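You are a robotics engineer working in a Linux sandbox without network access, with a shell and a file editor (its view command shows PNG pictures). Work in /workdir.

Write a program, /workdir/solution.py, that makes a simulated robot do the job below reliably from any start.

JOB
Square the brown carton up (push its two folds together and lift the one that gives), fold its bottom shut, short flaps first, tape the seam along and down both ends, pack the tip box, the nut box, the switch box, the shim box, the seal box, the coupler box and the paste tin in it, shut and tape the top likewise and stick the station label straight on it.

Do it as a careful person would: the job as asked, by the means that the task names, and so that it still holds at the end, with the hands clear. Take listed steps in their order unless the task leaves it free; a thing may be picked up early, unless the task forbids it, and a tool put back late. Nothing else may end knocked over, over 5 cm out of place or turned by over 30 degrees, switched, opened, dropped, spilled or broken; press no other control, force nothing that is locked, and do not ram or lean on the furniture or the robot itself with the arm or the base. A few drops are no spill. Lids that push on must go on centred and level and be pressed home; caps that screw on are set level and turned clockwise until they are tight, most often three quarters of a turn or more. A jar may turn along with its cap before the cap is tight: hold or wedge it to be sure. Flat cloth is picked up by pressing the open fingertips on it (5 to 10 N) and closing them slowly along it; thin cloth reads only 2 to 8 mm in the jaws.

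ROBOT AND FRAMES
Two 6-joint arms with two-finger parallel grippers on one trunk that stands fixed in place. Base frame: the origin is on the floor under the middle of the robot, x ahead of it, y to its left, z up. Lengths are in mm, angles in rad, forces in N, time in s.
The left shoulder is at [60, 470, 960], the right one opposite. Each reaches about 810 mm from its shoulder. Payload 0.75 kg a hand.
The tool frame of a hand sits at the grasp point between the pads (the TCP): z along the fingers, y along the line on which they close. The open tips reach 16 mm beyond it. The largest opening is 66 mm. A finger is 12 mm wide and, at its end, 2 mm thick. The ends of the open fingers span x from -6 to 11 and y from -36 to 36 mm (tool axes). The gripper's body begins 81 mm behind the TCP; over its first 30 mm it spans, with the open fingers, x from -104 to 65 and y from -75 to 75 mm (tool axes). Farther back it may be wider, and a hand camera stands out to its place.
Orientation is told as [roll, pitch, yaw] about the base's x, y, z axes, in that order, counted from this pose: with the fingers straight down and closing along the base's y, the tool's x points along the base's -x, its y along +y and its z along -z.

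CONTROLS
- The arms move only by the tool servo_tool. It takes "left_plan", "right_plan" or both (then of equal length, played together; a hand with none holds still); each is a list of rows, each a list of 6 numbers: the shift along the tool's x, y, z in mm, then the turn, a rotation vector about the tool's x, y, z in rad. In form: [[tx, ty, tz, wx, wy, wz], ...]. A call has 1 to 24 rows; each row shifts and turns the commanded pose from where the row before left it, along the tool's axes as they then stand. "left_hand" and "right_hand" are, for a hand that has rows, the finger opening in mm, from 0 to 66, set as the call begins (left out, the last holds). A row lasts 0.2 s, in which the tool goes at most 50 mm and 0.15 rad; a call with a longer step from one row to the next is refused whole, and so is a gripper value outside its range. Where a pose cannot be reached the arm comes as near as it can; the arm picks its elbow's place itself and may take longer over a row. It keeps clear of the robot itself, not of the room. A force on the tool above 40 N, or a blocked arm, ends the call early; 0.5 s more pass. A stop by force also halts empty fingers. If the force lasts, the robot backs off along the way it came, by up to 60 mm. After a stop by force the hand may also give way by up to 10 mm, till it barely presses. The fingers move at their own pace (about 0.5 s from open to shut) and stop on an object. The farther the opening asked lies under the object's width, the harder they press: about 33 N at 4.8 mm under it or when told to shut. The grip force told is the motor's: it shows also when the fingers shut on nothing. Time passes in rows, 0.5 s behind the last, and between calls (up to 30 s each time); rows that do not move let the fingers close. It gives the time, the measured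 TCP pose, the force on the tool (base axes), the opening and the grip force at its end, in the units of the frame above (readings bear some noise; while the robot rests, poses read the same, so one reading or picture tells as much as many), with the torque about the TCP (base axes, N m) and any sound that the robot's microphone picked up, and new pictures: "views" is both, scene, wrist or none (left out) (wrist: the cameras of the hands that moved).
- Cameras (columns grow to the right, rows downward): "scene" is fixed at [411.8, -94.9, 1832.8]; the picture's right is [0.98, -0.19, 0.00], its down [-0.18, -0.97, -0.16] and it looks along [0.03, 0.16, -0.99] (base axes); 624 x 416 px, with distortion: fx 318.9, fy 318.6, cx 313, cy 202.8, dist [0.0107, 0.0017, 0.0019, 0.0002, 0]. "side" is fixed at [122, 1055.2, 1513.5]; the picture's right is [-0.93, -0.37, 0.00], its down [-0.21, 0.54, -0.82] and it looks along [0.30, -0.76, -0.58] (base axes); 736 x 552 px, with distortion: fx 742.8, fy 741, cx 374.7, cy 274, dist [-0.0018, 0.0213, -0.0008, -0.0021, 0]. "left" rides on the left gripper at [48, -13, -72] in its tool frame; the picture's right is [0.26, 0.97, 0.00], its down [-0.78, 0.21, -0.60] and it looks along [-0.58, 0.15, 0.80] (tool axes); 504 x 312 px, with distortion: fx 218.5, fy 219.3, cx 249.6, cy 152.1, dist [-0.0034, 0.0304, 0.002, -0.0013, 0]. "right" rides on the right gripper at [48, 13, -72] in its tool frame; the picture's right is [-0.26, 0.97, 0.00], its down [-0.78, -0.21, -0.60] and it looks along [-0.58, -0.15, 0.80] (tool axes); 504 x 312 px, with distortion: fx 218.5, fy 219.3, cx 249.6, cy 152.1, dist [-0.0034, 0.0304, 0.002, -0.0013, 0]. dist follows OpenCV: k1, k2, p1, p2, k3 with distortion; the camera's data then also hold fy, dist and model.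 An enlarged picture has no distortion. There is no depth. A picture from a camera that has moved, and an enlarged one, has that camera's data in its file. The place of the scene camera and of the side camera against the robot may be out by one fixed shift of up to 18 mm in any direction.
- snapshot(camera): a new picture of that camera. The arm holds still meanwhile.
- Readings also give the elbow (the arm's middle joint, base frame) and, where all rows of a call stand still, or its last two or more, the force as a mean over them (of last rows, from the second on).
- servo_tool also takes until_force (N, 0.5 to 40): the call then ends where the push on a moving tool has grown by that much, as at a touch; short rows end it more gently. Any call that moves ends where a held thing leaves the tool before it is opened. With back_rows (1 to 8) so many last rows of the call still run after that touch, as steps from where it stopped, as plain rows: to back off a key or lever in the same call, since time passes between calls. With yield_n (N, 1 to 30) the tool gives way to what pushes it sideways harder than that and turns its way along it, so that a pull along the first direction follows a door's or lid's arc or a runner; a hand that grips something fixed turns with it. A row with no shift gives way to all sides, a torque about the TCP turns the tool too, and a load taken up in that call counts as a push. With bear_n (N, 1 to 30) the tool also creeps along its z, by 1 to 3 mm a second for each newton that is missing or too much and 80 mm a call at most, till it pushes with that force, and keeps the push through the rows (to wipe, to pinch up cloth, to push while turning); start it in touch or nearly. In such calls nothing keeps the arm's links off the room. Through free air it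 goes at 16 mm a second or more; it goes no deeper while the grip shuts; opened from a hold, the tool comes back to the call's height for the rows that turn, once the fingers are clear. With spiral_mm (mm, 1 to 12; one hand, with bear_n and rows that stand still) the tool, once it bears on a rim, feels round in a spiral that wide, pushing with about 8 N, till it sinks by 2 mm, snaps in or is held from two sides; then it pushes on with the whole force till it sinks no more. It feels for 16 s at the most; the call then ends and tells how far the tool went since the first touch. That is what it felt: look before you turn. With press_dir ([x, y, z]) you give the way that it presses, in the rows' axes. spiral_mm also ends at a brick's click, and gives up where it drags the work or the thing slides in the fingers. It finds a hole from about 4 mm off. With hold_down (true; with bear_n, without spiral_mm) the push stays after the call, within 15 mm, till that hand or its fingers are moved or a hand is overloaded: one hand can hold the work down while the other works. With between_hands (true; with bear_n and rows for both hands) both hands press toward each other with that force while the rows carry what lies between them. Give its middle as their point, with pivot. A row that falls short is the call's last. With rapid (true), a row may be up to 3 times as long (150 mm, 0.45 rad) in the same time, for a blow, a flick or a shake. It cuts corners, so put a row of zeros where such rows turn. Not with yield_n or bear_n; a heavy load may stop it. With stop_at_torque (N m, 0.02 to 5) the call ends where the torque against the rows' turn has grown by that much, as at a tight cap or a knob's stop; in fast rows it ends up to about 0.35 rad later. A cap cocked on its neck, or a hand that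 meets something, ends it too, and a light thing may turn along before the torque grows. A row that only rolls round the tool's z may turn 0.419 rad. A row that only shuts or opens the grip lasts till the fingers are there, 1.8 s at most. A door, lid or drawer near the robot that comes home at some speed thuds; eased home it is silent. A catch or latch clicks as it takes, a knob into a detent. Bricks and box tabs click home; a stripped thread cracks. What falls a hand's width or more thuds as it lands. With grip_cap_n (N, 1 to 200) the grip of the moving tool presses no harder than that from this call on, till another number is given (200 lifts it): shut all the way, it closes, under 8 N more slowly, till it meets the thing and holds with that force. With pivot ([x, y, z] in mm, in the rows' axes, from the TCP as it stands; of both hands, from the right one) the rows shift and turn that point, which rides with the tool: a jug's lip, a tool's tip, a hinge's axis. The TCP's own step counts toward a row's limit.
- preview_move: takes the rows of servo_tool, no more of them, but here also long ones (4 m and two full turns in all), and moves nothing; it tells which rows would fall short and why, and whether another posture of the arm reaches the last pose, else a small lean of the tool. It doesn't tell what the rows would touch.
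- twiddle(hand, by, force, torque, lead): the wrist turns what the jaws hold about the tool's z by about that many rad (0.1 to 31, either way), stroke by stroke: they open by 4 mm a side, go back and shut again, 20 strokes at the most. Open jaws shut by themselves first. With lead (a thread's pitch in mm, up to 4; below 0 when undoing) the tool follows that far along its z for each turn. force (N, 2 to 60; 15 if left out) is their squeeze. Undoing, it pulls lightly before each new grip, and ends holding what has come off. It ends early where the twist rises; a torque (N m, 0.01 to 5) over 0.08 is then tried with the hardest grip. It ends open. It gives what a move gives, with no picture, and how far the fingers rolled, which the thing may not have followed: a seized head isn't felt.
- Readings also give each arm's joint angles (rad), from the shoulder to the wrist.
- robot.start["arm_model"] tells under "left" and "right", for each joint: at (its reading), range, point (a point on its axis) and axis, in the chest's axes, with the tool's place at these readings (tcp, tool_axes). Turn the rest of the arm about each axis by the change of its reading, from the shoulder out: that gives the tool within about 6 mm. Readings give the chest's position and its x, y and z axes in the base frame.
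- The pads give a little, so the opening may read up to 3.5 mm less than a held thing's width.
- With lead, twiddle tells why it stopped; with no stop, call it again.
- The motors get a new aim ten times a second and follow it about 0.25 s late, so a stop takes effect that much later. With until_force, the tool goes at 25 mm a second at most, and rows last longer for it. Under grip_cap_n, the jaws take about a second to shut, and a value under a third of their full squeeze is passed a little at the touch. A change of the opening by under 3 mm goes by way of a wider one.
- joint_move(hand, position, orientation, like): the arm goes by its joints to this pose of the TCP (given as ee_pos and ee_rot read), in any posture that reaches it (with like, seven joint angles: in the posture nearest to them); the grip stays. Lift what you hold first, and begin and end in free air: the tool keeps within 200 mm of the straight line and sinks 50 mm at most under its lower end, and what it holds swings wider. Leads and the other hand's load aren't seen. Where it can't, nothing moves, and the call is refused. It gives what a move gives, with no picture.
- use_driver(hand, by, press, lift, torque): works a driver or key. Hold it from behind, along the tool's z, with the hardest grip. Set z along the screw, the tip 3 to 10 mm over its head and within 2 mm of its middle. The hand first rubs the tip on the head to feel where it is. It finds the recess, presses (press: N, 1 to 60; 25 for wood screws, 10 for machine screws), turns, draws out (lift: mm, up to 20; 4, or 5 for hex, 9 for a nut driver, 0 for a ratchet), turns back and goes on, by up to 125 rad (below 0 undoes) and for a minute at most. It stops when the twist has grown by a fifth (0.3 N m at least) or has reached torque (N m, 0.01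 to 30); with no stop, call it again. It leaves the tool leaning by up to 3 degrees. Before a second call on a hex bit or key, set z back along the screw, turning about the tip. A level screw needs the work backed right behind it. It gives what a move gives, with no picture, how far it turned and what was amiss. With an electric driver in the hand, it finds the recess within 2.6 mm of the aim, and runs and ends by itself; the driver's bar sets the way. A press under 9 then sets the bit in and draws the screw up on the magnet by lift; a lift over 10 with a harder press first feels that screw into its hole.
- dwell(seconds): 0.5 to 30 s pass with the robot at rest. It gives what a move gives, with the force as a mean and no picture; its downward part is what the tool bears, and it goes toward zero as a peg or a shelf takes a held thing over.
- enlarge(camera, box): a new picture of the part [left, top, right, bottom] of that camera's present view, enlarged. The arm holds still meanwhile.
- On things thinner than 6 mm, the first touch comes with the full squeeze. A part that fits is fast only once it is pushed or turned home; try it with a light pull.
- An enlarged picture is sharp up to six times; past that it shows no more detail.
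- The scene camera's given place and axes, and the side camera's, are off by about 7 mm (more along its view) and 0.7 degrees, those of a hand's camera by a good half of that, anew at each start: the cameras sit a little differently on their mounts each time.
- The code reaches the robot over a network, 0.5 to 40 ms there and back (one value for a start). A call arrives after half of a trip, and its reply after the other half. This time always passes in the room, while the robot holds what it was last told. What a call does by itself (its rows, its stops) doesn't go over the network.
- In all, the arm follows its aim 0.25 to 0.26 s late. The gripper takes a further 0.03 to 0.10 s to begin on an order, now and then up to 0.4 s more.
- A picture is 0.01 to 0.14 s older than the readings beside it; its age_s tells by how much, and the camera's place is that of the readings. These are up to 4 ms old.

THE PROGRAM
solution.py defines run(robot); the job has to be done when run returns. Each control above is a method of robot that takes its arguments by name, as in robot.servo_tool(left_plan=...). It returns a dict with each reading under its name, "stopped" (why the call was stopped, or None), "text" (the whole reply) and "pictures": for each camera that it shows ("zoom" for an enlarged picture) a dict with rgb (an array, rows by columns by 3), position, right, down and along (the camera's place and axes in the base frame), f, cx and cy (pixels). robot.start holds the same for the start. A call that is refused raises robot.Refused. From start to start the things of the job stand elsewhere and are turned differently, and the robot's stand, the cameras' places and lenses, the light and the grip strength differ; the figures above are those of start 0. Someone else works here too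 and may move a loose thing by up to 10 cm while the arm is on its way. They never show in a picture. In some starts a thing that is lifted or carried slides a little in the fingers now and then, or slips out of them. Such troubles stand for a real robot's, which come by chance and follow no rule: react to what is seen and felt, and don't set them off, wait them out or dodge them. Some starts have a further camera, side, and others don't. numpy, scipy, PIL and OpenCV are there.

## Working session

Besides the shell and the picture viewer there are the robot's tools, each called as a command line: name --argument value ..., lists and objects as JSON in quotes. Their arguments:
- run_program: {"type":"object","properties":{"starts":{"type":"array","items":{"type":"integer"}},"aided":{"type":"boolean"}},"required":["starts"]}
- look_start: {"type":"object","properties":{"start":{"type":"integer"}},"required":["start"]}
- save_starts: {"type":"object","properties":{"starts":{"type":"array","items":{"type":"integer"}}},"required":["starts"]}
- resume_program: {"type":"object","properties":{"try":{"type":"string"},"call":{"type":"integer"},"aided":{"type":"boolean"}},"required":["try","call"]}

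Start 0 reads:
t: 0.0
left_ee_pos: [375.5, 371.0, 1065.0]
left_ee_rot: [0.002, 0.012, 0.0]
left_wrist_force: [0.0, -0.3, -0.5]
left_ft_torque: [0.04, 0.03, 0.01]
left_grip_width: 66.0
left_grip_force: 0.0
left_joint angles: [0.302, -0.087, 0.0, 1.656, 0.002, 1.585, 0.302]
left_elbow: [92.0, 459.8, 1263.9]
right_ee_pos: [286.6, 17.3, 948.5]
right_ee_rot: [-0.017, 0.009, 0.005]
right_wrist_force: [-0.6, -0.5, 0.9]
right_ft_torque: [0.06, -0.01, -0.04]
right_grip_width: 66.0
right_grip_force: 0.0
right_joint angles: [1.134, 0.712, 0.0, 0.859, 0.002, 1.59, 1.129]
right_elbow: [162.1, -251.0, 1148.0]
chest position: [-0.1, 0.0, 960.0]
chest axes: [[1.0, 0.0, 0.0], [0.0, 1.0, 0.0], [0.0, 0.0, 1.0]]
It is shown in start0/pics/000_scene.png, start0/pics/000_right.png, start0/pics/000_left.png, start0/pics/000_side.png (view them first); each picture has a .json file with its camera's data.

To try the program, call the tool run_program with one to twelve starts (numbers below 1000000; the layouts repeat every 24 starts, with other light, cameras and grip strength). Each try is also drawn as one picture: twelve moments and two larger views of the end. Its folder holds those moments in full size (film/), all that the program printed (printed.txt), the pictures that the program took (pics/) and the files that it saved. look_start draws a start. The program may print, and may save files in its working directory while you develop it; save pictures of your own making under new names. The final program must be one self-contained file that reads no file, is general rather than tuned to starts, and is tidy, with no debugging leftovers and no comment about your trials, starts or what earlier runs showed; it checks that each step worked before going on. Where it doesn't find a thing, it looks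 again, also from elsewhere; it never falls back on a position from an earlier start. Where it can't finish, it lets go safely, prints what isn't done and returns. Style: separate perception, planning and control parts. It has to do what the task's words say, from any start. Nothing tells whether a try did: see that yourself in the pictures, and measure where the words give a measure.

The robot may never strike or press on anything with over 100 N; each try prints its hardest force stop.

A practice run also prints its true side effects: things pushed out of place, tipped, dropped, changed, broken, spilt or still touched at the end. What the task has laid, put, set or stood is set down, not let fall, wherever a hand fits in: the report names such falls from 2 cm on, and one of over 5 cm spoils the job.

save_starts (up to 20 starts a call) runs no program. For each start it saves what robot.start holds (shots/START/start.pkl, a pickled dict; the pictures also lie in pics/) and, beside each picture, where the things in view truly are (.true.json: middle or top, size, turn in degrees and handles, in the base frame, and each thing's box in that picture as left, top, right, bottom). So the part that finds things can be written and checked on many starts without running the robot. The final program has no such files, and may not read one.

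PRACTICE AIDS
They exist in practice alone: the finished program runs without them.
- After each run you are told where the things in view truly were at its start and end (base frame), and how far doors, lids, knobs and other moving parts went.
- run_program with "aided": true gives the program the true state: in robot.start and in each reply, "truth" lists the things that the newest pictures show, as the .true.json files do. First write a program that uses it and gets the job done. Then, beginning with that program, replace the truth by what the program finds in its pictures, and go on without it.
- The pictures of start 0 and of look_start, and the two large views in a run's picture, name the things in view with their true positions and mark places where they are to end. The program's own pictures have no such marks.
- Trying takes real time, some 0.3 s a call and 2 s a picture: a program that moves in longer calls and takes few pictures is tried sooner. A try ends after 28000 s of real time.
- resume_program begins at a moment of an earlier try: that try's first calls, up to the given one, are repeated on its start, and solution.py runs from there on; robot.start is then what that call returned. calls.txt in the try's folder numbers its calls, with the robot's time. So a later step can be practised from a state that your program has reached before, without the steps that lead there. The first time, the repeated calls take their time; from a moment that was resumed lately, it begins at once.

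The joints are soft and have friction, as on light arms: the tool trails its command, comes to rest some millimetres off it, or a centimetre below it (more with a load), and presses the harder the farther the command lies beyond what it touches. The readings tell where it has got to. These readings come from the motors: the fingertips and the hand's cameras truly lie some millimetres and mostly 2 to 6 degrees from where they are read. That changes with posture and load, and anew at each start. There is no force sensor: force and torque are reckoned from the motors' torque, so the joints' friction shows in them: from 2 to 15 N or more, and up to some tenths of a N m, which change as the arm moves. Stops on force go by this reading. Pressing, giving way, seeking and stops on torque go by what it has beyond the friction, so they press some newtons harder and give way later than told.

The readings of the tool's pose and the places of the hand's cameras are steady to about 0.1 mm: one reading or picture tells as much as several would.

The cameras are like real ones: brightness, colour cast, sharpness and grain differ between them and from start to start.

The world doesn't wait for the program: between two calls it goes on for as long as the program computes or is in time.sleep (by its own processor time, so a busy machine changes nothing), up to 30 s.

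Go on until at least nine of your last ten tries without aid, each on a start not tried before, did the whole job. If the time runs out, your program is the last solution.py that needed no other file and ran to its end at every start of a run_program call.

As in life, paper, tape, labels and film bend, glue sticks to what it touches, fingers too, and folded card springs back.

```bash
cd /workdir; ls -laR . | head -50; cat start0/pics/*.json; nproc; free -g; python3 -V
```

```text
.:
total 16
drwxr-xr-x  4 agent agent 4096 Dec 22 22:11 .
drwxr-xr-x 22 root  root  4096 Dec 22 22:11 ..
drwxr-xr-x  2 agent agent 4096 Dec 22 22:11 pics
drwxr-xr-x  3 agent agent 4096 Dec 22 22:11 start0

./pics:
total 8
drwxr-xr-x 2 agent agent 4096 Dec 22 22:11 .
drwxr-xr-x 4 agent agent 4096 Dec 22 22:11 ..

./start0:
total 12
drwxr-xr-x 3 agent agent 4096 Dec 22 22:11 .
drwxr-xr-x 4 agent agent 4096 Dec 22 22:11 ..
drwxr-xr-x 2 agent agent 4096 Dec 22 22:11 pics

./start0/pics:
total 1432
drwxr-xr-x 2 agent agent   4096 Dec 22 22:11 .
drwxr-xr-x 3 agent agent   4096 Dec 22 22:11 ..
-rw-r--r-- 1 agent agent    274 Jan  1  1970 000_left.json
-rw-r--r-- 1 agent agent 201620 Jan  1  1970 000_left.png
-rw-r--r-- 1 agent agent    275 Jan  1  1970 000_right.json
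-rw-r--r-- 1 agent agent 256985 Jan  1  1970 000_right.png
-rw-r--r-- 1 agent agent    272 Jan  1  1970 000_scene.json
-rw-r--r-- 1 agent agent 354700 Jan  1  1970 000_scene.png
-rw-r--r-- 1 agent agent    277 Jan  1  1970 000_side.json
-rw-r--r-- 1 agent agent 622189 Jan  1  1970 000_side.png
{"position": [328.4, 358.2, 1137.6], "right": [-0.2553, 0.9669, 0.0045], "down": [0.7837, 0.2043, 0.5866], "along": [0.5662, 0.1534, -0.8099], "f": 218.5, "cx": 249.6, "cy": 152.1, "fy": 219.3, "dist": [-0.0034, 0.0304, 0.002, -0.0013, 0], "model": "radial", "age_s": 0.034}{"position": [240.4, 30.5, 1020.7], "right": [0.2522, 0.9675, -0.0193], "down": [0.7825, -0.1922, 0.5922], "along": [0.5693, -0.1645, -0.8056], "f": 218.5, "cx": 249.6, "cy": 152.1, "fy": 219.3, "dist": [-0.0034, 0.0304, 0.002, -0.0013, 0], "model": "radial", "age_s": 0.021}{"position": [411.8, -94.9, 1832.8], "right": [0.9824, -0.1869, 0.0], "down": [-0.1846, -0.9699, -0.1586], "along": [0.0296, 0.1558, -0.9873], "f": 318.9, "cx": 313.0, "cy": 202.8, "fy": 318.6, "dist": [0.0107, 0.0017, 0.0019, 0.0002, 0], "model": "radial", "age_s": 0.08}{"position": [122.0, 1055.2, 1513.5], "right": [-0.9306, -0.3661, 0.0], "down": [-0.2117, 0.5379, -0.816], "along": [0.2988, -0.7593, -0.5781], "f": 742.8, "cx": 374.7, "cy": 274.0, "fy": 741.0, "dist": [-0.0018, 0.0213, -0.0008, -0.0021, 0], "model": "radial", "age_s": 0.075}2
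               total        used        free      shared  buff/cache   available
Mem:               3           0           3           0           0           3
Swap:              0           0           0
Python 3.13.15
```

View /workdir/start0/pics/000_scene.png

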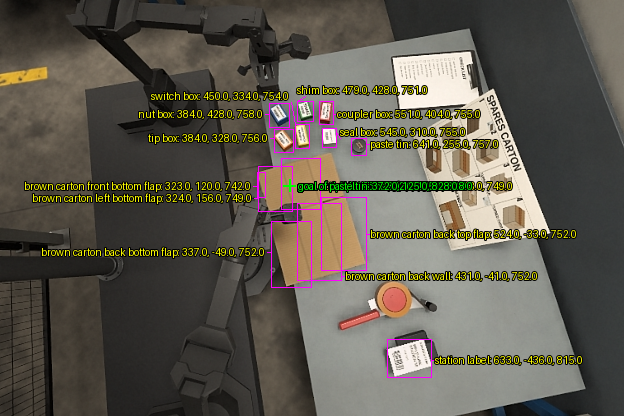

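View /workdir/start0/pics/000_right.png

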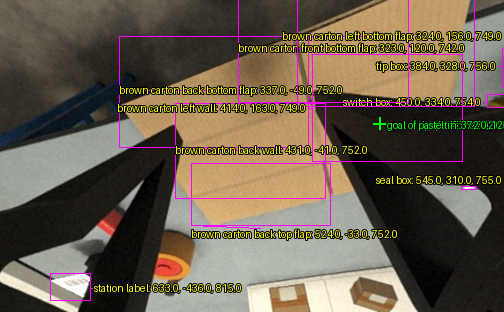

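View /workdir/start0/pics/000_left.png

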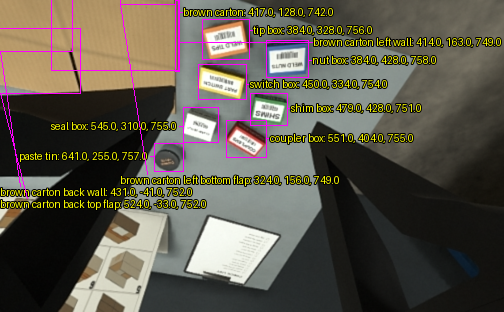

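View /workdir/start0/pics/000_side.png

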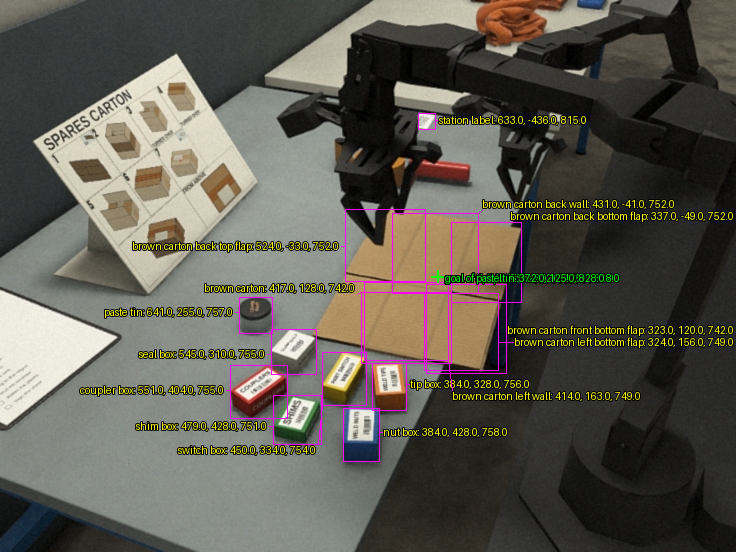

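save_starts --starts '[0,1,2,3,4,5,6,7,8,9,10,11]'

```text
shots/0: start.pkl, pics/000_scene.true.json, pics/000_right.true.json, pics/000_left.true.json, pics/000_side.true.json
shots/1: start.pkl, pics/000_scene.true.json, pics/000_right.true.json, pics/000_left.true.json, pics/000_side.true.json
shots/2: start.pkl, pics/000_scene.true.json, pics/000_right.true.json, pics/000_left.true.json, pics/000_side.true.json
shots/3: start.pkl, pics/000_scene.true.json, pics/000_right.true.json, pics/000_left.true.json, pics/000_side.true.json
shots/4: start.pkl, pics/000_scene.true.json, pics/000_right.true.json, pics/000_left.true.json, pics/000_side.true.json
shots/5: start.pkl, pics/000_scene.true.json, pics/000_right.true.json, pics/000_left.true.json, pics/000_side.true.json
shots/6: start.pkl, pics/000_scene.true.json, pics/000_right.true.json, pics/000_left.true.json, pics/000_side.true.json
shots/7: start.pkl, pics/000_scene.true.json, pics/000_right.true.json, pics/000_left.true.json, pics/000_side.true.json
shots/8: start.pkl, pics/000_scene.true.json, pics/000_right.true.json, pics/000_left.true.json, pics/000_side.true.json
shots/9: start.pkl, pics/000_scene.true.json, pics/000_right.true.json, pics/000_left.true.json, pics/000_side.true.json
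shots/10: start.pkl, pics/000_scene.true.json, pics/000_right.true.json, pics/000_left.true.json, pics/000_side.true.json
shots/11: start.pkl, pics/000_scene.true.json, pics/000_right.true.json, pics/000_left.true.json, pics/000_side.true.json
```

save_starts --starts '[12,13,14,15,16,17,18,19,20,21,22,23]'

```text
shots/12: start.pkl, pics/000_scene.true.json, pics/000_right.true.json, pics/000_left.true.json, pics/000_side.true.json
shots/13: start.pkl, pics/000_scene.true.json, pics/000_right.true.json, pics/000_left.true.json, pics/000_side.true.json
shots/14: start.pkl, pics/000_scene.true.json, pics/000_right.true.json, pics/000_left.true.json, pics/000_side.true.json
shots/15: start.pkl, pics/000_scene.true.json, pics/000_right.true.json, pics/000_left.true.json, pics/000_side.true.json
shots/16: start.pkl, pics/000_scene.true.json, pics/000_right.true.json, pics/000_left.true.json, pics/000_side.true.json
shots/17: start.pkl, pics/000_scene.true.json, pics/000_right.true.json, pics/000_left.true.json, pics/000_side.true.json
shots/18: start.pkl, pics/000_scene.true.json, pics/000_right.true.json, pics/000_left.true.json, pics/000_side.true.json
shots/19: start.pkl, pics/000_scene.true.json, pics/000_right.true.json, pics/000_left.true.json, pics/000_side.true.json
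shots/20: start.pkl, pics/000_scene.true.json, pics/000_right.true.json, pics/000_left.true.json, pics/000_side.true.json
shots/21: start.pkl, pics/000_scene.true.json, pics/000_right.true.json, pics/000_left.true.json, pics/000_side.true.json
shots/22: start.pkl, pics/000_scene.true.json, pics/000_right.true.json, pics/000_left.true.json, pics/000_side.true.json
shots/23: start.pkl, pics/000_scene.true.json, pics/000_right.true.json, pics/000_left.true.json, pics/000_side.true.json
```

```bash
cd /workdir; cat shots/0/pics/000_scene.true.json; echo; ls -R shots/0; python3 -c "
import pickle
d=pickle.load(open('shots/0/start.pkl','rb'))
for k,v in d.items():
    if k=='pictures':
        for c,p in v.items():
            print(c,{a:(b.shape if a=='rgb' else b) for a,b in p.items()})
    else: print(k,v)
"; pip list 2>/dev/null
```

```text
{"time_s": 0.0, "things": [{"name": "brown carton", "centre": [417.0, 128.0, 742.0], "size": [240.0, 101.0, 4.0], "yaw": -85.0, "tilt": 0, "foot_top_z": [740.0, 743.0]}, {"name": "tip box", "centre": [384.0, 328.0, 756.0], "size": [62.0, 42.0, 32.0], "yaw": -64.0, "tilt": 0, "foot_top_z": [740.0, 772.0], "box": [274, 129, 293, 152]}, {"name": "brown carton inside", "top": [372.0, 125.0, 828.0], "size": [228.0, 158.0], "yaw": -85.0}, {"name": "nut box", "centre": [384.0, 428.0, 758.0], "size": [62.0, 45.0, 36.0], "yaw": -70.0, "tilt": 0, "foot_top_z": [740.0, 776.0], "box": [269, 103, 289, 127]}, {"name": "switch box", "centre": [450.0, 334.0, 754.0], "size": [75.0, 36.0, 28.0], "yaw": -89.0, "tilt": 0, "foot_top_z": [740.0, 768.0], "box": [295, 124, 309, 148]}, {"name": "shim box", "centre": [479.0, 428.0, 751.0], "size": [60.0, 45.0, 22.0], "yaw": -85.0, "tilt": 0, "foot_top_z": [740.0, 762.0], "box": [297, 101, 313, 121]}, {"name":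 "seal box", "centre": [545.0, 310.0, 755.0], "size": [55.0, 45.0, 30.0], "yaw": -95.0, "tilt": 0, "foot_top_z": [740.0, 770.0], "box": [322, 128, 336, 147]}, {"name": "coupler box", "centre": [551.0, 404.0, 755.0], "size": [70.0, 40.0, 30.0], "yaw": -109.0, "tilt": 0, "foot_top_z": [740.0, 770.0], "box": [319, 101, 333, 124]}, {"name": "paste tin", "centre": [641.0, 255.0, 757.0], "size": [52.0, 52.0, 34.0], "yaw": -64.0, "tilt": 0, "foot_top_z": [740.0, 774.0], "box": [351, 138, 366, 155]}, {"name": "station label", "centre": [633.0, -436.0, 815.0], "size": [76.0, 114.0, 0.0], "yaw": -86.0, "tilt": 0, "foot_top_z": [814.0, 816.0], "box": [387, 339, 431, 377]}, {"name": "brown carton back bottom flap", "centre": [337.0, -49.0, 752.0], "handles": [[306.0, -91.0, 752.0]], "moves": "turns", "axis": [0.08, -1.0, 0.0], "pivot": [380.0, -45.0, 752.0], "now": 0.0, "shut_open": [90.0, 0.0], "box": [271, 221, 311, 287]}, {"name": "brown carton front bottom flap", "centre": [323.0, 120.0, 742.0], "handles": [[285.0, 156.0, 742.0]], "moves": "turns", "axis": [-0.08, 1.0, 0.0], "pivot": [366.0, 124.0, 742.0], "now": 0.0, "shut_open": [90.0, 0.0], "box": [257, 172, 265, 197]}, {"name": "brown carton left bottom flap", "centre": [324.0, 156.0, 749.0], "handles": [[292.0, 126.0, 750.0]], "moves": "turns", "axis": [0.08, -1.0, 0.03], "pivot": [367.0, 159.0, 749.0], "now": 0.0, "shut_open": [90.0, 0.0], "box": [258, 166, 292, 211]}, {"name": "brown carton back wall", "centre": [431.0, -41.0, 752.0], "moves": "turns", "axis": [-1.0, -0.08, 0.0], "pivot": [441.0, -161.0, 750.0], "now": 178.0, "shut_open": [90.0, 0.0], "box": [297, 203, 341, 280]}, {"name": "brown carton left wall", "centre": [414.0, 163.0, 749.0], "moves": "turns", "axis": [-1.0, -0.08, 0.0], "pivot": [421.0, 79.0, 750.0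], "now": 2.0, "shut_open": [90.0, 0.0], "box": [281, 158, 320, 209]}, {"name": "brown carton back top flap", "centre": [524.0, -33.0, 752.0], "handles": [[559.0, -30.0, 752.0]], "moves": "turns", "axis": [-0.08, 1.0, 0.0], "pivot": [481.0, -37.0, 752.0], "now": 0.0, "shut_open": [90.0, 0.0], "box": [321, 197, 366, 270]}]}
shots/0:
pics
start.pkl

shots/0/pics:
000_left.json
000_left.png
000_left.true.json
000_right.json
000_right.png
000_right.true.json
000_scene.json
000_scene.png
000_scene.true.json
000_side.json
000_side.png
000_side.true.json
stopped None
text t: 0.0
left_ee_pos: [375.5, 371.0, 1065.0]
left_ee_rot: [0.002, 0.012, 0.0]
left_wrist_force: [0.0, -0.3, -0.5]
left_ft_torque: [0.04, 0.03, 0.01]
left_grip_width: 66.0
left_grip_force: 0.0
left_joint angles: [0.302, -0.087, 0.0, 1.656, 0.002, 1.585, 0.302]
left_elbow: [92.0, 459.8, 1263.9]
right_ee_pos: [286.6, 17.3, 948.5]
right_ee_rot: [-0.017, 0.009, 0.005]
right_wrist_force: [-0.6, -0.5, 0.9]
right_ft_torque: [0.06, -0.01, -0.04]
right_grip_width: 66.0
right_grip_force: 0.0
right_joint angles: [1.134, 0.712, 0.0, 0.859, 0.002, 1.59, 1.129]
right_elbow: [162.1, -251.0, 1148.0]
chest position: [-0.1, 0.0, 960.0]
chest axes: [[1.0, 0.0, 0.0], [0.0, 1.0, 0.0], [0.0, 0.0, 1.0]]
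t 0.0
left_ee_pos [375.5, 371.0, 1065.0]
left_ee_rot [0.002, 0.012, 0.0]
left_wrist_force [0.0, -0.3, -0.5]
left_ft_torque [0.04, 0.03, 0.01]
left_grip_width 66.0
left_grip_force 0.0
left_joint angles [0.302, -0.087, 0.0, 1.656, 0.002, 1.585, 0.302]
left_elbow [92.0, 459.8, 1263.9]
right_ee_pos [286.6, 17.3, 948.5]
right_ee_rot [-0.017, 0.009, 0.005]
right_wrist_force [-0.6, -0.5, 0.9]
right_ft_torque [0.06, -0.01, -0.04]
right_grip_width 66.0
right_grip_force 0.0
right_joint angles [1.134, 0.712, 0.0, 0.859, 0.002, 1.59, 1.129]
right_elbow [162.1, -251.0, 1148.0]
chest position [-0.1, 0.0, 960.0]
chest axes [[1.0, 0.0, 0.0], [0.0, 1.0, 0.0], [0.0, 0.0, 1.0]]
scene {'position': array([ 411.8,  -94.9, 1832.8]), 'right': array([ 0.9824, -0.1869,  0.    ]), 'down': array([-0.1846, -0.9699, -0.1586]), 'along': array([ 0.0296,  0.1558, -0.9873]), 'f': 318.9, 'cx': 313.0, 'cy': 202.8, 'fy': 318.6, 'dist': array([0.0107, 0.0017, 0.0019, 0.0002, 0.    ]), 'model': 'radial', 'age_s': 0.08, 'rgb': (416, 624, 3)}
right {'position': array([ 240.4,   30.5, 1020.7]), 'right': array([ 0.2522,  0.9675, -0.0193]), 'down': array([ 0.7825, -0.1922,  0.5922]), 'along': array([ 0.5693, -0.1645, -0.8056]), 'f': 218.5, 'cx': 249.6, 'cy': 152.1, 'fy': 219.3, 'dist': array([-0.0034,  0.0304,  0.002 , -0.0013,  0.    ]), 'model': 'radial', 'age_s': 0.021, 'rgb': (312, 504, 3)}
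left {'position': array([ 328.4,  358.2, 1137.6]), 'right': array([-0.2553,  0.9669,  0.0045]), 'down': array([0.7837, 0.2043, 0.5866]), 'along': array([ 0.5662,  0.1534, -0.8099]), 'f': 218.5, 'cx': 249.6, 'cy': 152.1, 'fy': 219.3, 'dist': array([-0.0034,  0.0304,  0.002 , -0.0013,  0.    ]), 'model': 'radial', 'age_s': 0.034, 'rgb': (312, 504, 3)}
side {'position': array([ 122. , 1055.2, 1513.5]), 'right': array([-0.9306, -0.3661,  0.    ]), 'down': array([-0.2117,  0.5379, -0.816 ]), 'along': array([ 0.2988, -0.7593, -0.5781]), 'f': 742.8, 'cx': 374.7, 'cy': 274.0, 'fy': 741.0, 'dist': array([-0.0018,  0.0213, -0.0008, -0.0021,  0.    ]), 'model': 'radial', 'age_s': 0.075, 'rgb': (552, 736, 3)}
arm_model {'left': {'at': [0.30247, -0.08744, 0.0, 1.65667, 0.00209, 1.58546, 0.30212], 'range': [[-3.05433, 3.05433], [-1.81514, 1.22173], [0.0, 0.0], [0.03491, 3.10669], [-3.05433, 3.05433], [-1.8326, 2.19911], [-3.05433, 3.05433]], 'point': [[60.0, 470.0, -48.0], [60.0, 470.0, 0.0], [60.0, 470.0, 0.0], [91.6, 460.1, 304.1], [282.5, 400.6, 304.4], [378.0, 370.8, 304.5], [376.6, 371.0, 199.8]], 'axis': [[0.0, 0.0, -1.0], [0.2978, 0.9546, 0.0], [0.0, 0.0, 0.0], [0.2978, 0.9546, 0.0], [-0.9546, 0.2978, -0.0015], [0.2978, 0.9546, -0.0021], [0.0132, -0.0019, 0.9999]], 'slides': [False, False, False, False, False, False, False], 'tcp': [375.4, 371.2, 104.8], 'tool_axes': [[-0.9999, -0.0005, 0.0124], [-0.0005, 1.0, 0.0019], [-0.0124, 0.0019, -0.9999]]}, 'right': {'at': [1.13499, 0.71244, 0.0, 0.8587, 0.00209, 1.58999, 1.12923], 'range': [[-3.05433, 3.05433], [-1.81514, 1.22173], [0.0, 0.0], [0.03491, 3.10669], [-3.05433, 3.05433], [-1.8326, 2.19911], [-3.05433, 3.05433]], 'point': [[60.0, -470.0, -48.0], [60.0, -470.0, 0.0], [60.0, -470.0, 0.0], [161.8, -251.4, 188.1], [246.2, -70.1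, 188.0], [288.4, 20.6, 188.0], [287.4, 18.8, 83.2]], 'axis': [[0.0, 0.0, 1.0], [-0.9065, 0.4221, 0.0], [0.0, 0.0, 0.0], [-0.9065, 0.4221, 0.0], [0.4221, 0.9065, -0.0004], [-0.9065, 0.4221, 0.0021], [-0.0101, -0.0169, -0.9998]], 'slides': [False, False, False, False, False, False, False], 'tcp': [286.5, 17.2, -11.7], 'tool_axes': [[-0.9999, -0.0049, 0.0094], [-0.005, 0.9998, -0.0168], [-0.0094, -0.0169, -0.9998]]}}
```

```bash
cd /workdir; python3 -c "
import numpy, scipy, cv2, PIL; print(numpy.__version__, scipy.__version__, cv2.__version__, PIL.__version__)
import importlib.metadata as m; print([d.metadata['Name'] for d in m.distributions()])
"; which gcc g++ cc; mkdir -p tmp; cat > tmp/montage.py <<'E'
import pickle, numpy as np, cv2, json
for k in range(4):
    ims=[]
    for s in range(k*6,k*6+6):
        d=pickle.load(open(f'shots/{s}/start.pkl','rb'))
        im=d['pictures']['scene']['rgb'][:,:,::-1].copy()
        print(s,im.shape,list(d['pictures']),d['pictures']['scene']['position'],d['pictures']['scene']['f'], d['pictures']['left']['rgb'].shape,d['pictures']['left']['f'],d['chest position'])
        im=cv2.resize(im,(624,416))
        cv2.putText(im,str(s),(10,30),0,1,(0,255,255),2)
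        ims.append(im)
    cv2.imwrite(f'tmp/m{k}.png',np.vstack([np.hstack(ims[:3]),np.hstack(ims[3:])]))
E
python3 tmp/montage.py
```

```text
2.3.5 1.16.1 4.12.0 12.3.0
['opencv-python-headless', 'PyOpenGL', 'scipy', 'pillow', 'fsspec', 'numpy', 'absl-py', 'glfw', 'mujoco', 'etils', 'typing_extensions', 'importlib_resources', 'zipp']
0 (416, 624, 3) ['scene', 'right', 'left', 'side'] [ 411.8  -94.9 1832.8] 318.9 (312, 504, 3) 218.5 [-0.1, 0.0, 960.0]
1 (416, 624, 3) ['scene', 'right', 'left', 'side'] [   4.9  -79.2 2161.5] 564.1 (312, 504, 3) 218.5 [0.2, -0.0, 960.0]
2 (416, 624, 3) ['scene', 'right', 'left', 'side'] [ 165.7  117.4 1854.2] 413.1 (312, 504, 3) 218.5 [-0.1, 0.1, 960.0]
3 (416, 624, 3) ['scene', 'right', 'left', 'side'] [ 225.1  -71.4 1844.9] 502.1 (312, 504, 3) 218.5 [-0.2, 0.1, 960.2]
4 (416, 624, 3) ['scene', 'right', 'left', 'side'] [ 306.7  207.1 1823.3] 326.1 (312, 504, 3) 218.5 [-0.1, 0.1, 959.9]
5 (416, 624, 3) ['scene', 'right', 'left', 'side'] [  84.6  -29.2 1848.9] 520.6 (312, 504, 3) 218.5 [-0.1, -0.1, 959.9]
6 (416, 624, 3) ['scene', 'right', 'left', 'side'] [ 189.9  -25.5 1847.6] 453.8 (312, 504, 3) 218.5 [0.0, 0.0, 959.9]
7 (416, 624, 3) ['scene', 'right', 'left', 'side'] [ 160.9  103.4 1847.2] 399.3 (312, 504, 3) 218.5 [-0.2, 0.0, 959.8]
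8 (416, 624, 3) ['scene', 'right', 'left', 'side'] [ -16.7  -71.6 2138.5] 564.1 (312, 504, 3) 218.5 [0.0, 0.1, 960.0]
9 (416, 624, 3) ['scene', 'right', 'left', 'side'] [ 308.1  -76.  1878.8] 301.1 (312, 504, 3) 218.5 [-0.1, 0.0, 960.0]
10 (416, 624, 3) ['scene', 'right', 'left', 'side'] [  74.7   -4.3 2212.8] 564.1 (312, 504, 3) 218.5 [0.2, -0.0, 960.0]
11 (416, 624, 3) ['scene', 'right', 'left', 'side'] [ 224.1  -59.  1836.7] 410.4 (312, 504, 3) 218.5 [0.1, 0.0, 959.9]
12 (416, 624, 3) ['scene', 'right', 'left', 'side'] [ 111.7  134.4 1791.1] 374.4 (312, 504, 3) 218.5 [0.1, -0.1, 960.0]
13 (416, 624, 3) ['scene', 'right', 'left', 'side'] [ 196.6 -141.4 1816.7] 407.0 (312, 504, 3) 218.5 [-0.1, 0.1, 960.1]
14 (416, 624, 3) ['scene', 'right', 'left', 'side'] [ 166.1  258.7 1775. ] 374.3 (312, 504, 3) 218.5 [-0.1, -0.2, 960.3]
15 (416, 624, 3) ['scene', 'right', 'left', 'side'] [ 253.7  111.9 1825.1] 385.6 (312, 504, 3) 218.5 [0.1, -0.1, 959.8]
16 (416, 624, 3) ['scene', 'right', 'left', 'side'] [ 253.   -14.2 1834.2] 412.4 (312, 504, 3) 218.5 [-0.1, 0.0, 960.1]
17 (416, 624, 3) ['scene', 'right', 'left', 'side'] [ 239.8   32.9 1831. ] 376.3 (312, 504, 3) 218.5 [-0.0, 0.1, 960.0]
18 (416, 624, 3) ['scene', 'right', 'left', 'side'] [ 205.5  -84.9 1824.4] 405.4 (312, 504, 3) 218.5 [-0.0, -0.1, 960.1]
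19 (416, 624, 3) ['scene', 'right', 'left', 'side'] [  83.8  155.4 1778.3] 389.0 (312, 504, 3) 218.5 [0.0, -0.0, 959.9]
20 (416, 624, 3) ['scene', 'right', 'left', 'side'] [ 159.7  -97.8 1813.7] 457.0 (312, 504, 3) 218.5 [-0.0, -0.2, 959.8]
21 (416, 624, 3) ['scene', 'right', 'left', 'side'] [ 247.8   31.  1832.2] 375.4 (312, 504, 3) 218.5 [0.1, 0.0, 960.0]
22 (416, 624, 3) ['scene', 'right', 'left', 'side'] [ 133.6  182.8 1787.7] 370.6 (312, 504, 3) 218.5 [0.1, -0.1, 959.9]
23 (416, 624, 3) ['scene', 'right', 'left', 'side'] [ 269.1  304.1 1777.8] 393.2 (312, 504, 3) 218.5 [-0.1, -0.2, 959.9]which: no gcc in (/usr/local/sbin:/usr/local/bin:/usr/sbin:/usr/bin:/sbin:/bin)
which: no g++ in (/usr/local/sbin:/usr/local/bin:/usr/sbin:/usr/bin:/sbin:/bin)
which: no cc in (/usr/local/sbin:/usr/local/bin:/usr/sbin:/usr/bin:/sbin:/bin)
```

View /workdir/tmp/m0.png

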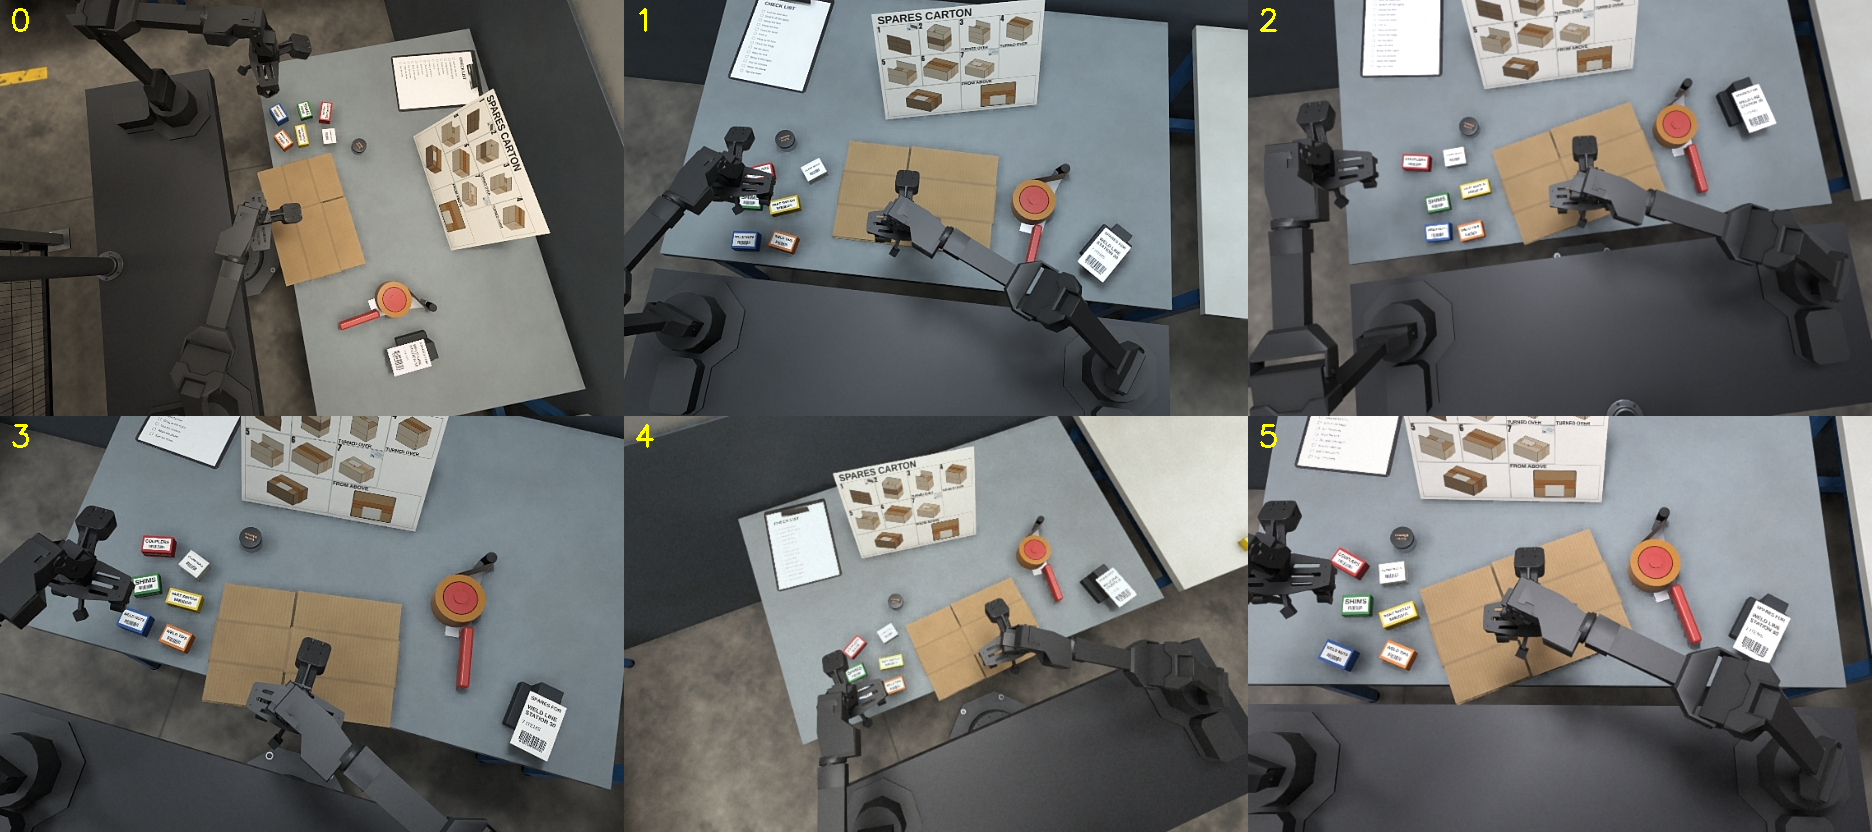

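```bash
cd /workdir; cat > tmp/tab.py <<'E'
import json,glob
names=None
for s in range(24):
    T={}
    for f in glob.glob(f'shots/{s}/pics/*.true.json'):
        for t in json.load(open(f))['things']: T[t['name']]=t
    if s==0: print(list(T))
    def g(n):
        t=T.get(n)
        return 'none' if t is None else f"{[int(v) for v in t['centre']]} {int(t['yaw'])}"
    print(s,'C',g('brown carton'),T['brown carton']['size'],'L',g('station label'),'tin',g('paste tin'),'tip',g('tip box'),'nut',g('nut box'), [n for n in T if 'carton' not in n and 'box' not in n and n not in('paste tin','station label')])
    print('    ',[T[n]['size'] for n in ['tip box','nut box','switch box','shim box','seal box','coupler box','paste tin'] if n in T])
E
python3 tmp/tab.py
cat > solution.py <<'E'
import numpy as np
def run(robot):
    robot.enlarge(camera='scene', box=[240,0,430,125])
    robot.enlarge(camera='scene', box=[240,0,345,70])
    robot.enlarge(camera='scene', box=[320,0,425,70])
    robot.enlarge(camera='scene', box=[240,55,345,125])
    robot.enlarge(camera='scene', box=[320,50,425,120])
    robot.enlarge(camera='scene', box=[90,0,230,95])
    robot.enlarge(camera='scene', box=[360,150,470,280])
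    robot.enlarge(camera='scene', box=[435,215,535,290])
    robot.enlarge(camera='scene', box=[200,130,390,255])
    robot.snapshot(camera='side')
E
```

```text
['brown carton', 'tip box', 'brown carton inside', 'nut box', 'switch box', 'shim box', 'seal box', 'coupler box', 'paste tin', 'station label', 'brown carton back bottom flap', 'brown carton front bottom flap', 'brown carton left bottom flap', 'brown carton back wall', 'brown carton left wall', 'brown carton back top flap']
0 C [417, 128, 742] -85 [240.0, 101.0, 4.0] L [633, -436, 815] -86 tin [641, 255, 757] -64 tip [384, 328, 756] -64 nut [384, 428, 758] -70 []
     [[62.0, 42.0, 32.0], [62.0, 45.0, 36.0], [75.0, 36.0, 28.0], [60.0, 45.0, 22.0], [55.0, 45.0, 30.0], [70.0, 40.0, 30.0], [52.0, 52.0, 34.0]]
1 C [452, 100, 742] -91 [240.0, 101.0, 4.0] L [332, -458, 815] -126 tin [563, 382, 757] -63 tip [288, 334, 756] -100 nut [279, 430, 758] -86 []
     [[62.0, 42.0, 32.0], [62.0, 45.0, 36.0], [75.0, 36.0, 28.0], [60.0, 45.0, 22.0], [55.0, 45.0, 30.0], [70.0, 40.0, 30.0], [52.0, 52.0, 34.0]]
2 C [379, 104, 742] -77 [240.0, 101.0, 4.0] L [495, -450, 815] -77 tin [554, 298, 757] -118 tip [273, 320, 756] -83 nut [281, 404, 758] -92 []
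     [[62.0, 42.0, 32.0], [62.0, 45.0, 36.0], [75.0, 36.0, 28.0], [60.0, 45.0, 22.0], [55.0, 45.0, 30.0], [70.0, 40.0, 30.0], [52.0, 52.0, 34.0]]
3 C [423, 117, 742] -82 [240.0, 101.0, 4.0] L [403, -458, 815] -101 tin [654, 222, 757] -94 tip [386, 308, 756] -97 nut [398, 410, 758] -94 []
     [[62.0, 42.0, 32.0], [62.0, 45.0, 36.0], [75.0, 36.0, 28.0], [60.0, 45.0, 22.0], [55.0, 45.0, 30.0], [70.0, 40.0, 30.0], [52.0, 52.0, 34.0]]
4 C [437, 98, 742] -87 [240.0, 101.0, 4.0] L [416, -462, 815] -77 tin [650, 223, 757] -118 tip [391, 321, 756] -92 nut [405, 417, 758] -105 []
     [[62.0, 42.0, 32.0], [62.0, 45.0, 36.0], [75.0, 36.0, 28.0], [60.0, 45.0, 22.0], [55.0, 45.0, 30.0], [70.0, 40.0, 30.0], [52.0, 52.0, 34.0]]
5 C [354, 113, 742] -69 [240.0, 101.0, 4.0] L [328, -451, 815] -120 tin [551, 311, 757] -91 tip [288, 299, 756] -112 nut [286, 424, 758] -112 []
     [[62.0, 42.0, 32.0], [62.0, 45.0, 36.0], [75.0, 36.0, 28.0], [60.0, 45.0, 22.0], [55.0, 45.0, 30.0], [70.0, 40.0, 30.0], [52.0, 52.0, 34.0]]
6 C [416, 124, 742] -96 [240.0, 101.0, 4.0] L [334, -469, 815] -114 tin [540, 364, 757] -106 tip [300, 326, 756] -60 nut [308, 440, 758] -101 []
     [[62.0, 42.0, 32.0], [62.0, 45.0, 36.0], [75.0, 36.0, 28.0], [60.0, 45.0, 22.0], [55.0, 45.0, 30.0], [70.0, 40.0, 30.0], [52.0, 52.0, 34.0]]Traceback (most recent call last):
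  File "/workdir/tmp/tab.py", line 11, in <module>
    print(s,'C',g('brown carton'),T['brown carton']['size'],'L',g('station label'),'tin',g('paste tin'),'tip',g('tip box'),'nut',g('nut box'), [n for n in T if 'carton' not in n and 'box' not in n and n not in('paste tin','station label')])
                                  ~^^^^^^^^^^^^^^^^
KeyError: 'brown carton'
```

run_program --starts '[1]' --aided true

```text
start 1: the program ran to its end; ended at 0 s after 10 calls; force stops 0; side effects: none; picture: runs/003_start1/film.png
truly, at the start (base frame, mm): brown carton middle [452.0, 100.0, 742.0], turned -91.0 degrees; tip box middle [288.0, 334.0, 756.0], turned -100.0 degrees; brown carton inside top [407.0, 100.0, 828.0], turned -91.0 degrees; nut box middle [279.0, 430.0, 758.0], turned -86.0 degrees; switch box middle [383.0, 351.0, 754.0], turned -70.0 degrees; shim box middle [388.0, 443.0, 751.0], turned -87.0 degrees; seal box middle [487.0, 292.0, 755.0], turned -53.0 degrees; coupler box middle [464.0, 432.0, 755.0], turned -69.0 degrees; paste tin middle [563.0, 382.0, 757.0], turned -63.0 degrees; station label middle [332.0, -458.0, 815.0], turned -126.0 degrees; brown carton back bottom flap middle [356.0, -69.0, 752.0], turned to 0.0 degrees (shut 90.0, open 0.0); brown carton front bottom flap middle [358.0, 101.0, 742.0], turned to 0.0 degrees (shut 90.0, open 0.0); brown carton right bottom flap middle [359.0, -104.0, 745.0], turned to -0.0 degrees (shut 90.0, open 0.0); brown carton left bottom flap middle [362.0, 136.0, 749.0], turned to 0.0 degrees (shut 90.0, open 0.0); brown carton back wall middle [450.0, -70.0, 752.0], turned to 178.0 degrees (shut 90.0, open 0.0); brown carton right wall middle [449.0, -105.0,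 745.0], turned to 2.0 degrees (shut 90.0, open 0.0)
truly, at the end (base frame, mm): brown carton middle [452.0, 100.0, 742.0], turned -91.0 degrees; tip box middle [288.0, 334.0, 756.0], turned -100.0 degrees; brown carton inside top [407.0, 100.0, 828.0], turned -91.0 degrees; nut box middle [279.0, 430.0, 758.0], turned -86.0 degrees; switch box middle [383.0, 351.0, 754.0], turned -70.0 degrees; shim box middle [388.0, 443.0, 751.0], turned -87.0 degrees; seal box middle [487.0, 292.0, 755.0], turned -53.0 degrees; coupler box middle [464.0, 432.0, 755.0], turned -69.0 degrees; paste tin middle [563.0, 382.0, 757.0], turned -63.0 degrees; station label middle [332.0, -458.0, 815.0], turned -126.0 degrees; brown carton back bottom flap middle [356.0, -69.0, 752.0], turned to 0.0 degrees (shut 90.0, open 0.0); brown carton front bottom flap middle [358.0, 101.0, 742.0], turned to 0.0 degrees (shut 90.0, open 0.0); brown carton right bottom flap middle [359.0, -104.0, 745.0], turned to -0.0 degrees (shut 90.0, open 0.0); brown carton left bottom flap middle [362.0, 136.0, 749.0], turned to 0.0 degrees (shut 90.0, open 0.0); brown carton back wall middle [450.0, -70.0, 752.0], turned to 178.0 degrees (shut 90.0, open 0.0); brown carton right wall middle [449.0, -105.0, 745.0], turned to 2.0 degrees (shut 90.0, open 0.0)
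truly, parts that move: brown carton back bottom flap turns from 90 (shut) to 0 (open) degrees: 0 at the start, 0 to 0 on the way, 0 at the end; brown carton front bottom flap turns from 90 (shut) to 0 (open) degrees: 0 at the start, 0 to 0 on the way, 0 at the end; brown carton right bottom flap turns from 90 (shut) to 0 (open) degrees: -0 at the start, -0 to -0 on the way, -0 at the end; brown carton left bottom flap turns from 90 (shut) to 0 (open) degrees: 0 at the start, 0 to 0 on the way, 0 at the end; brown carton back wall turns from 90 (shut) to 0 (open) degrees: 178 at the start, 178 to 178 on the way, 178 at the end; brown carton right wall turns from 90 (shut) to 0 (open) degrees: 2 at the start, 2 to 2 on the way, 2 at the end
```

```bash
cd /workdir; ls -R runs/003_start1; cat runs/003_start1/calls.txt; cat runs/003_start1/pics/001*.json
```

```text
runs/003_start1:
calls.txt
film
film.png
pics
printed.txt
solution.py

runs/003_start1/film:
00_0s.png
01_0s.png
02_0s.png
03_0s.png
04_0s.png
05_0s.png
06_0s.png
07_0s.png
08_0s.png
09_0s.png
10_0s.png
11_0s.png

runs/003_start1/pics:
000_left.json
000_left.png
000_right.json
000_right.png
000_scene.json
000_scene.png
000_side.json
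000_side.png
001_zoom.json
001_zoom.png
002_zoom.json
002_zoom.png
003_zoom.json
003_zoom.png
004_zoom.json
004_zoom.png
005_zoom.json
005_zoom.png
006_zoom.json
006_zoom.png
007_zoom.json
007_zoom.png
008_zoom.json
008_zoom.png
009_zoom.json
009_zoom.png
010_side.json
010_side.png
1 0.1 s enlarge
2 0.1 s enlarge
3 0.2 s enlarge
4 0.2 s enlarge
5 0.2 s enlarge
6 0.3 s enlarge
7 0.3 s enlarge
8 0.4 s enlarge
9 0.4 s enlarge
10 0.5 s snapshot
{"position": [4.9, -79.2, 2161.5], "right": [0.1216, -0.9926, 0.0], "down": [-0.9471, -0.116, -0.2991], "along": [0.2969, 0.0364, -0.9542], "f": 1853.1, "cx": 239.7, "cy": 668.4, "age_s": 0.029}
```

```bash
cd /workdir; cat > tmp/mont.py <<'E'
import sys,cv2,numpy as np
out=sys.argv[1]; cols=int(sys.argv[2]); fs=sys.argv[3:]
ims=[cv2.imread(f) for f in fs]
h=max(i.shape[0] for i in ims); w=max(i.shape[1] for i in ims)
rows=(len(ims)+cols-1)//cols
M=np.zeros((rows*h,cols*w,3),np.uint8)
for k,(i,f) in enumerate(zip(ims,fs)):
    cv2.putText(i,f.split('/')[-1][:-4],(4,14),0,0.5,(0,255,255),1)
    M[(k//cols)*h:(k//cols)*h+i.shape[0],(k%cols)*w:(k%cols)*w+i.shape[1]]=i
if M.shape[1]>1900:
    s=1900/M.shape[1]; M=cv2.resize(M,None,fx=s,fy=s,interpolation=cv2.INTER_AREA)
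cv2.imwrite(out,M)
E
P=runs/003_start1/pics; python3 tmp/mont.py tmp/a.png 2 $P/00[2-5]_zoom.png;  python3 tmp/mont.py tmp/b.png 2 $P/00[6-9]_zoom.png
```

```text
(no output)
```

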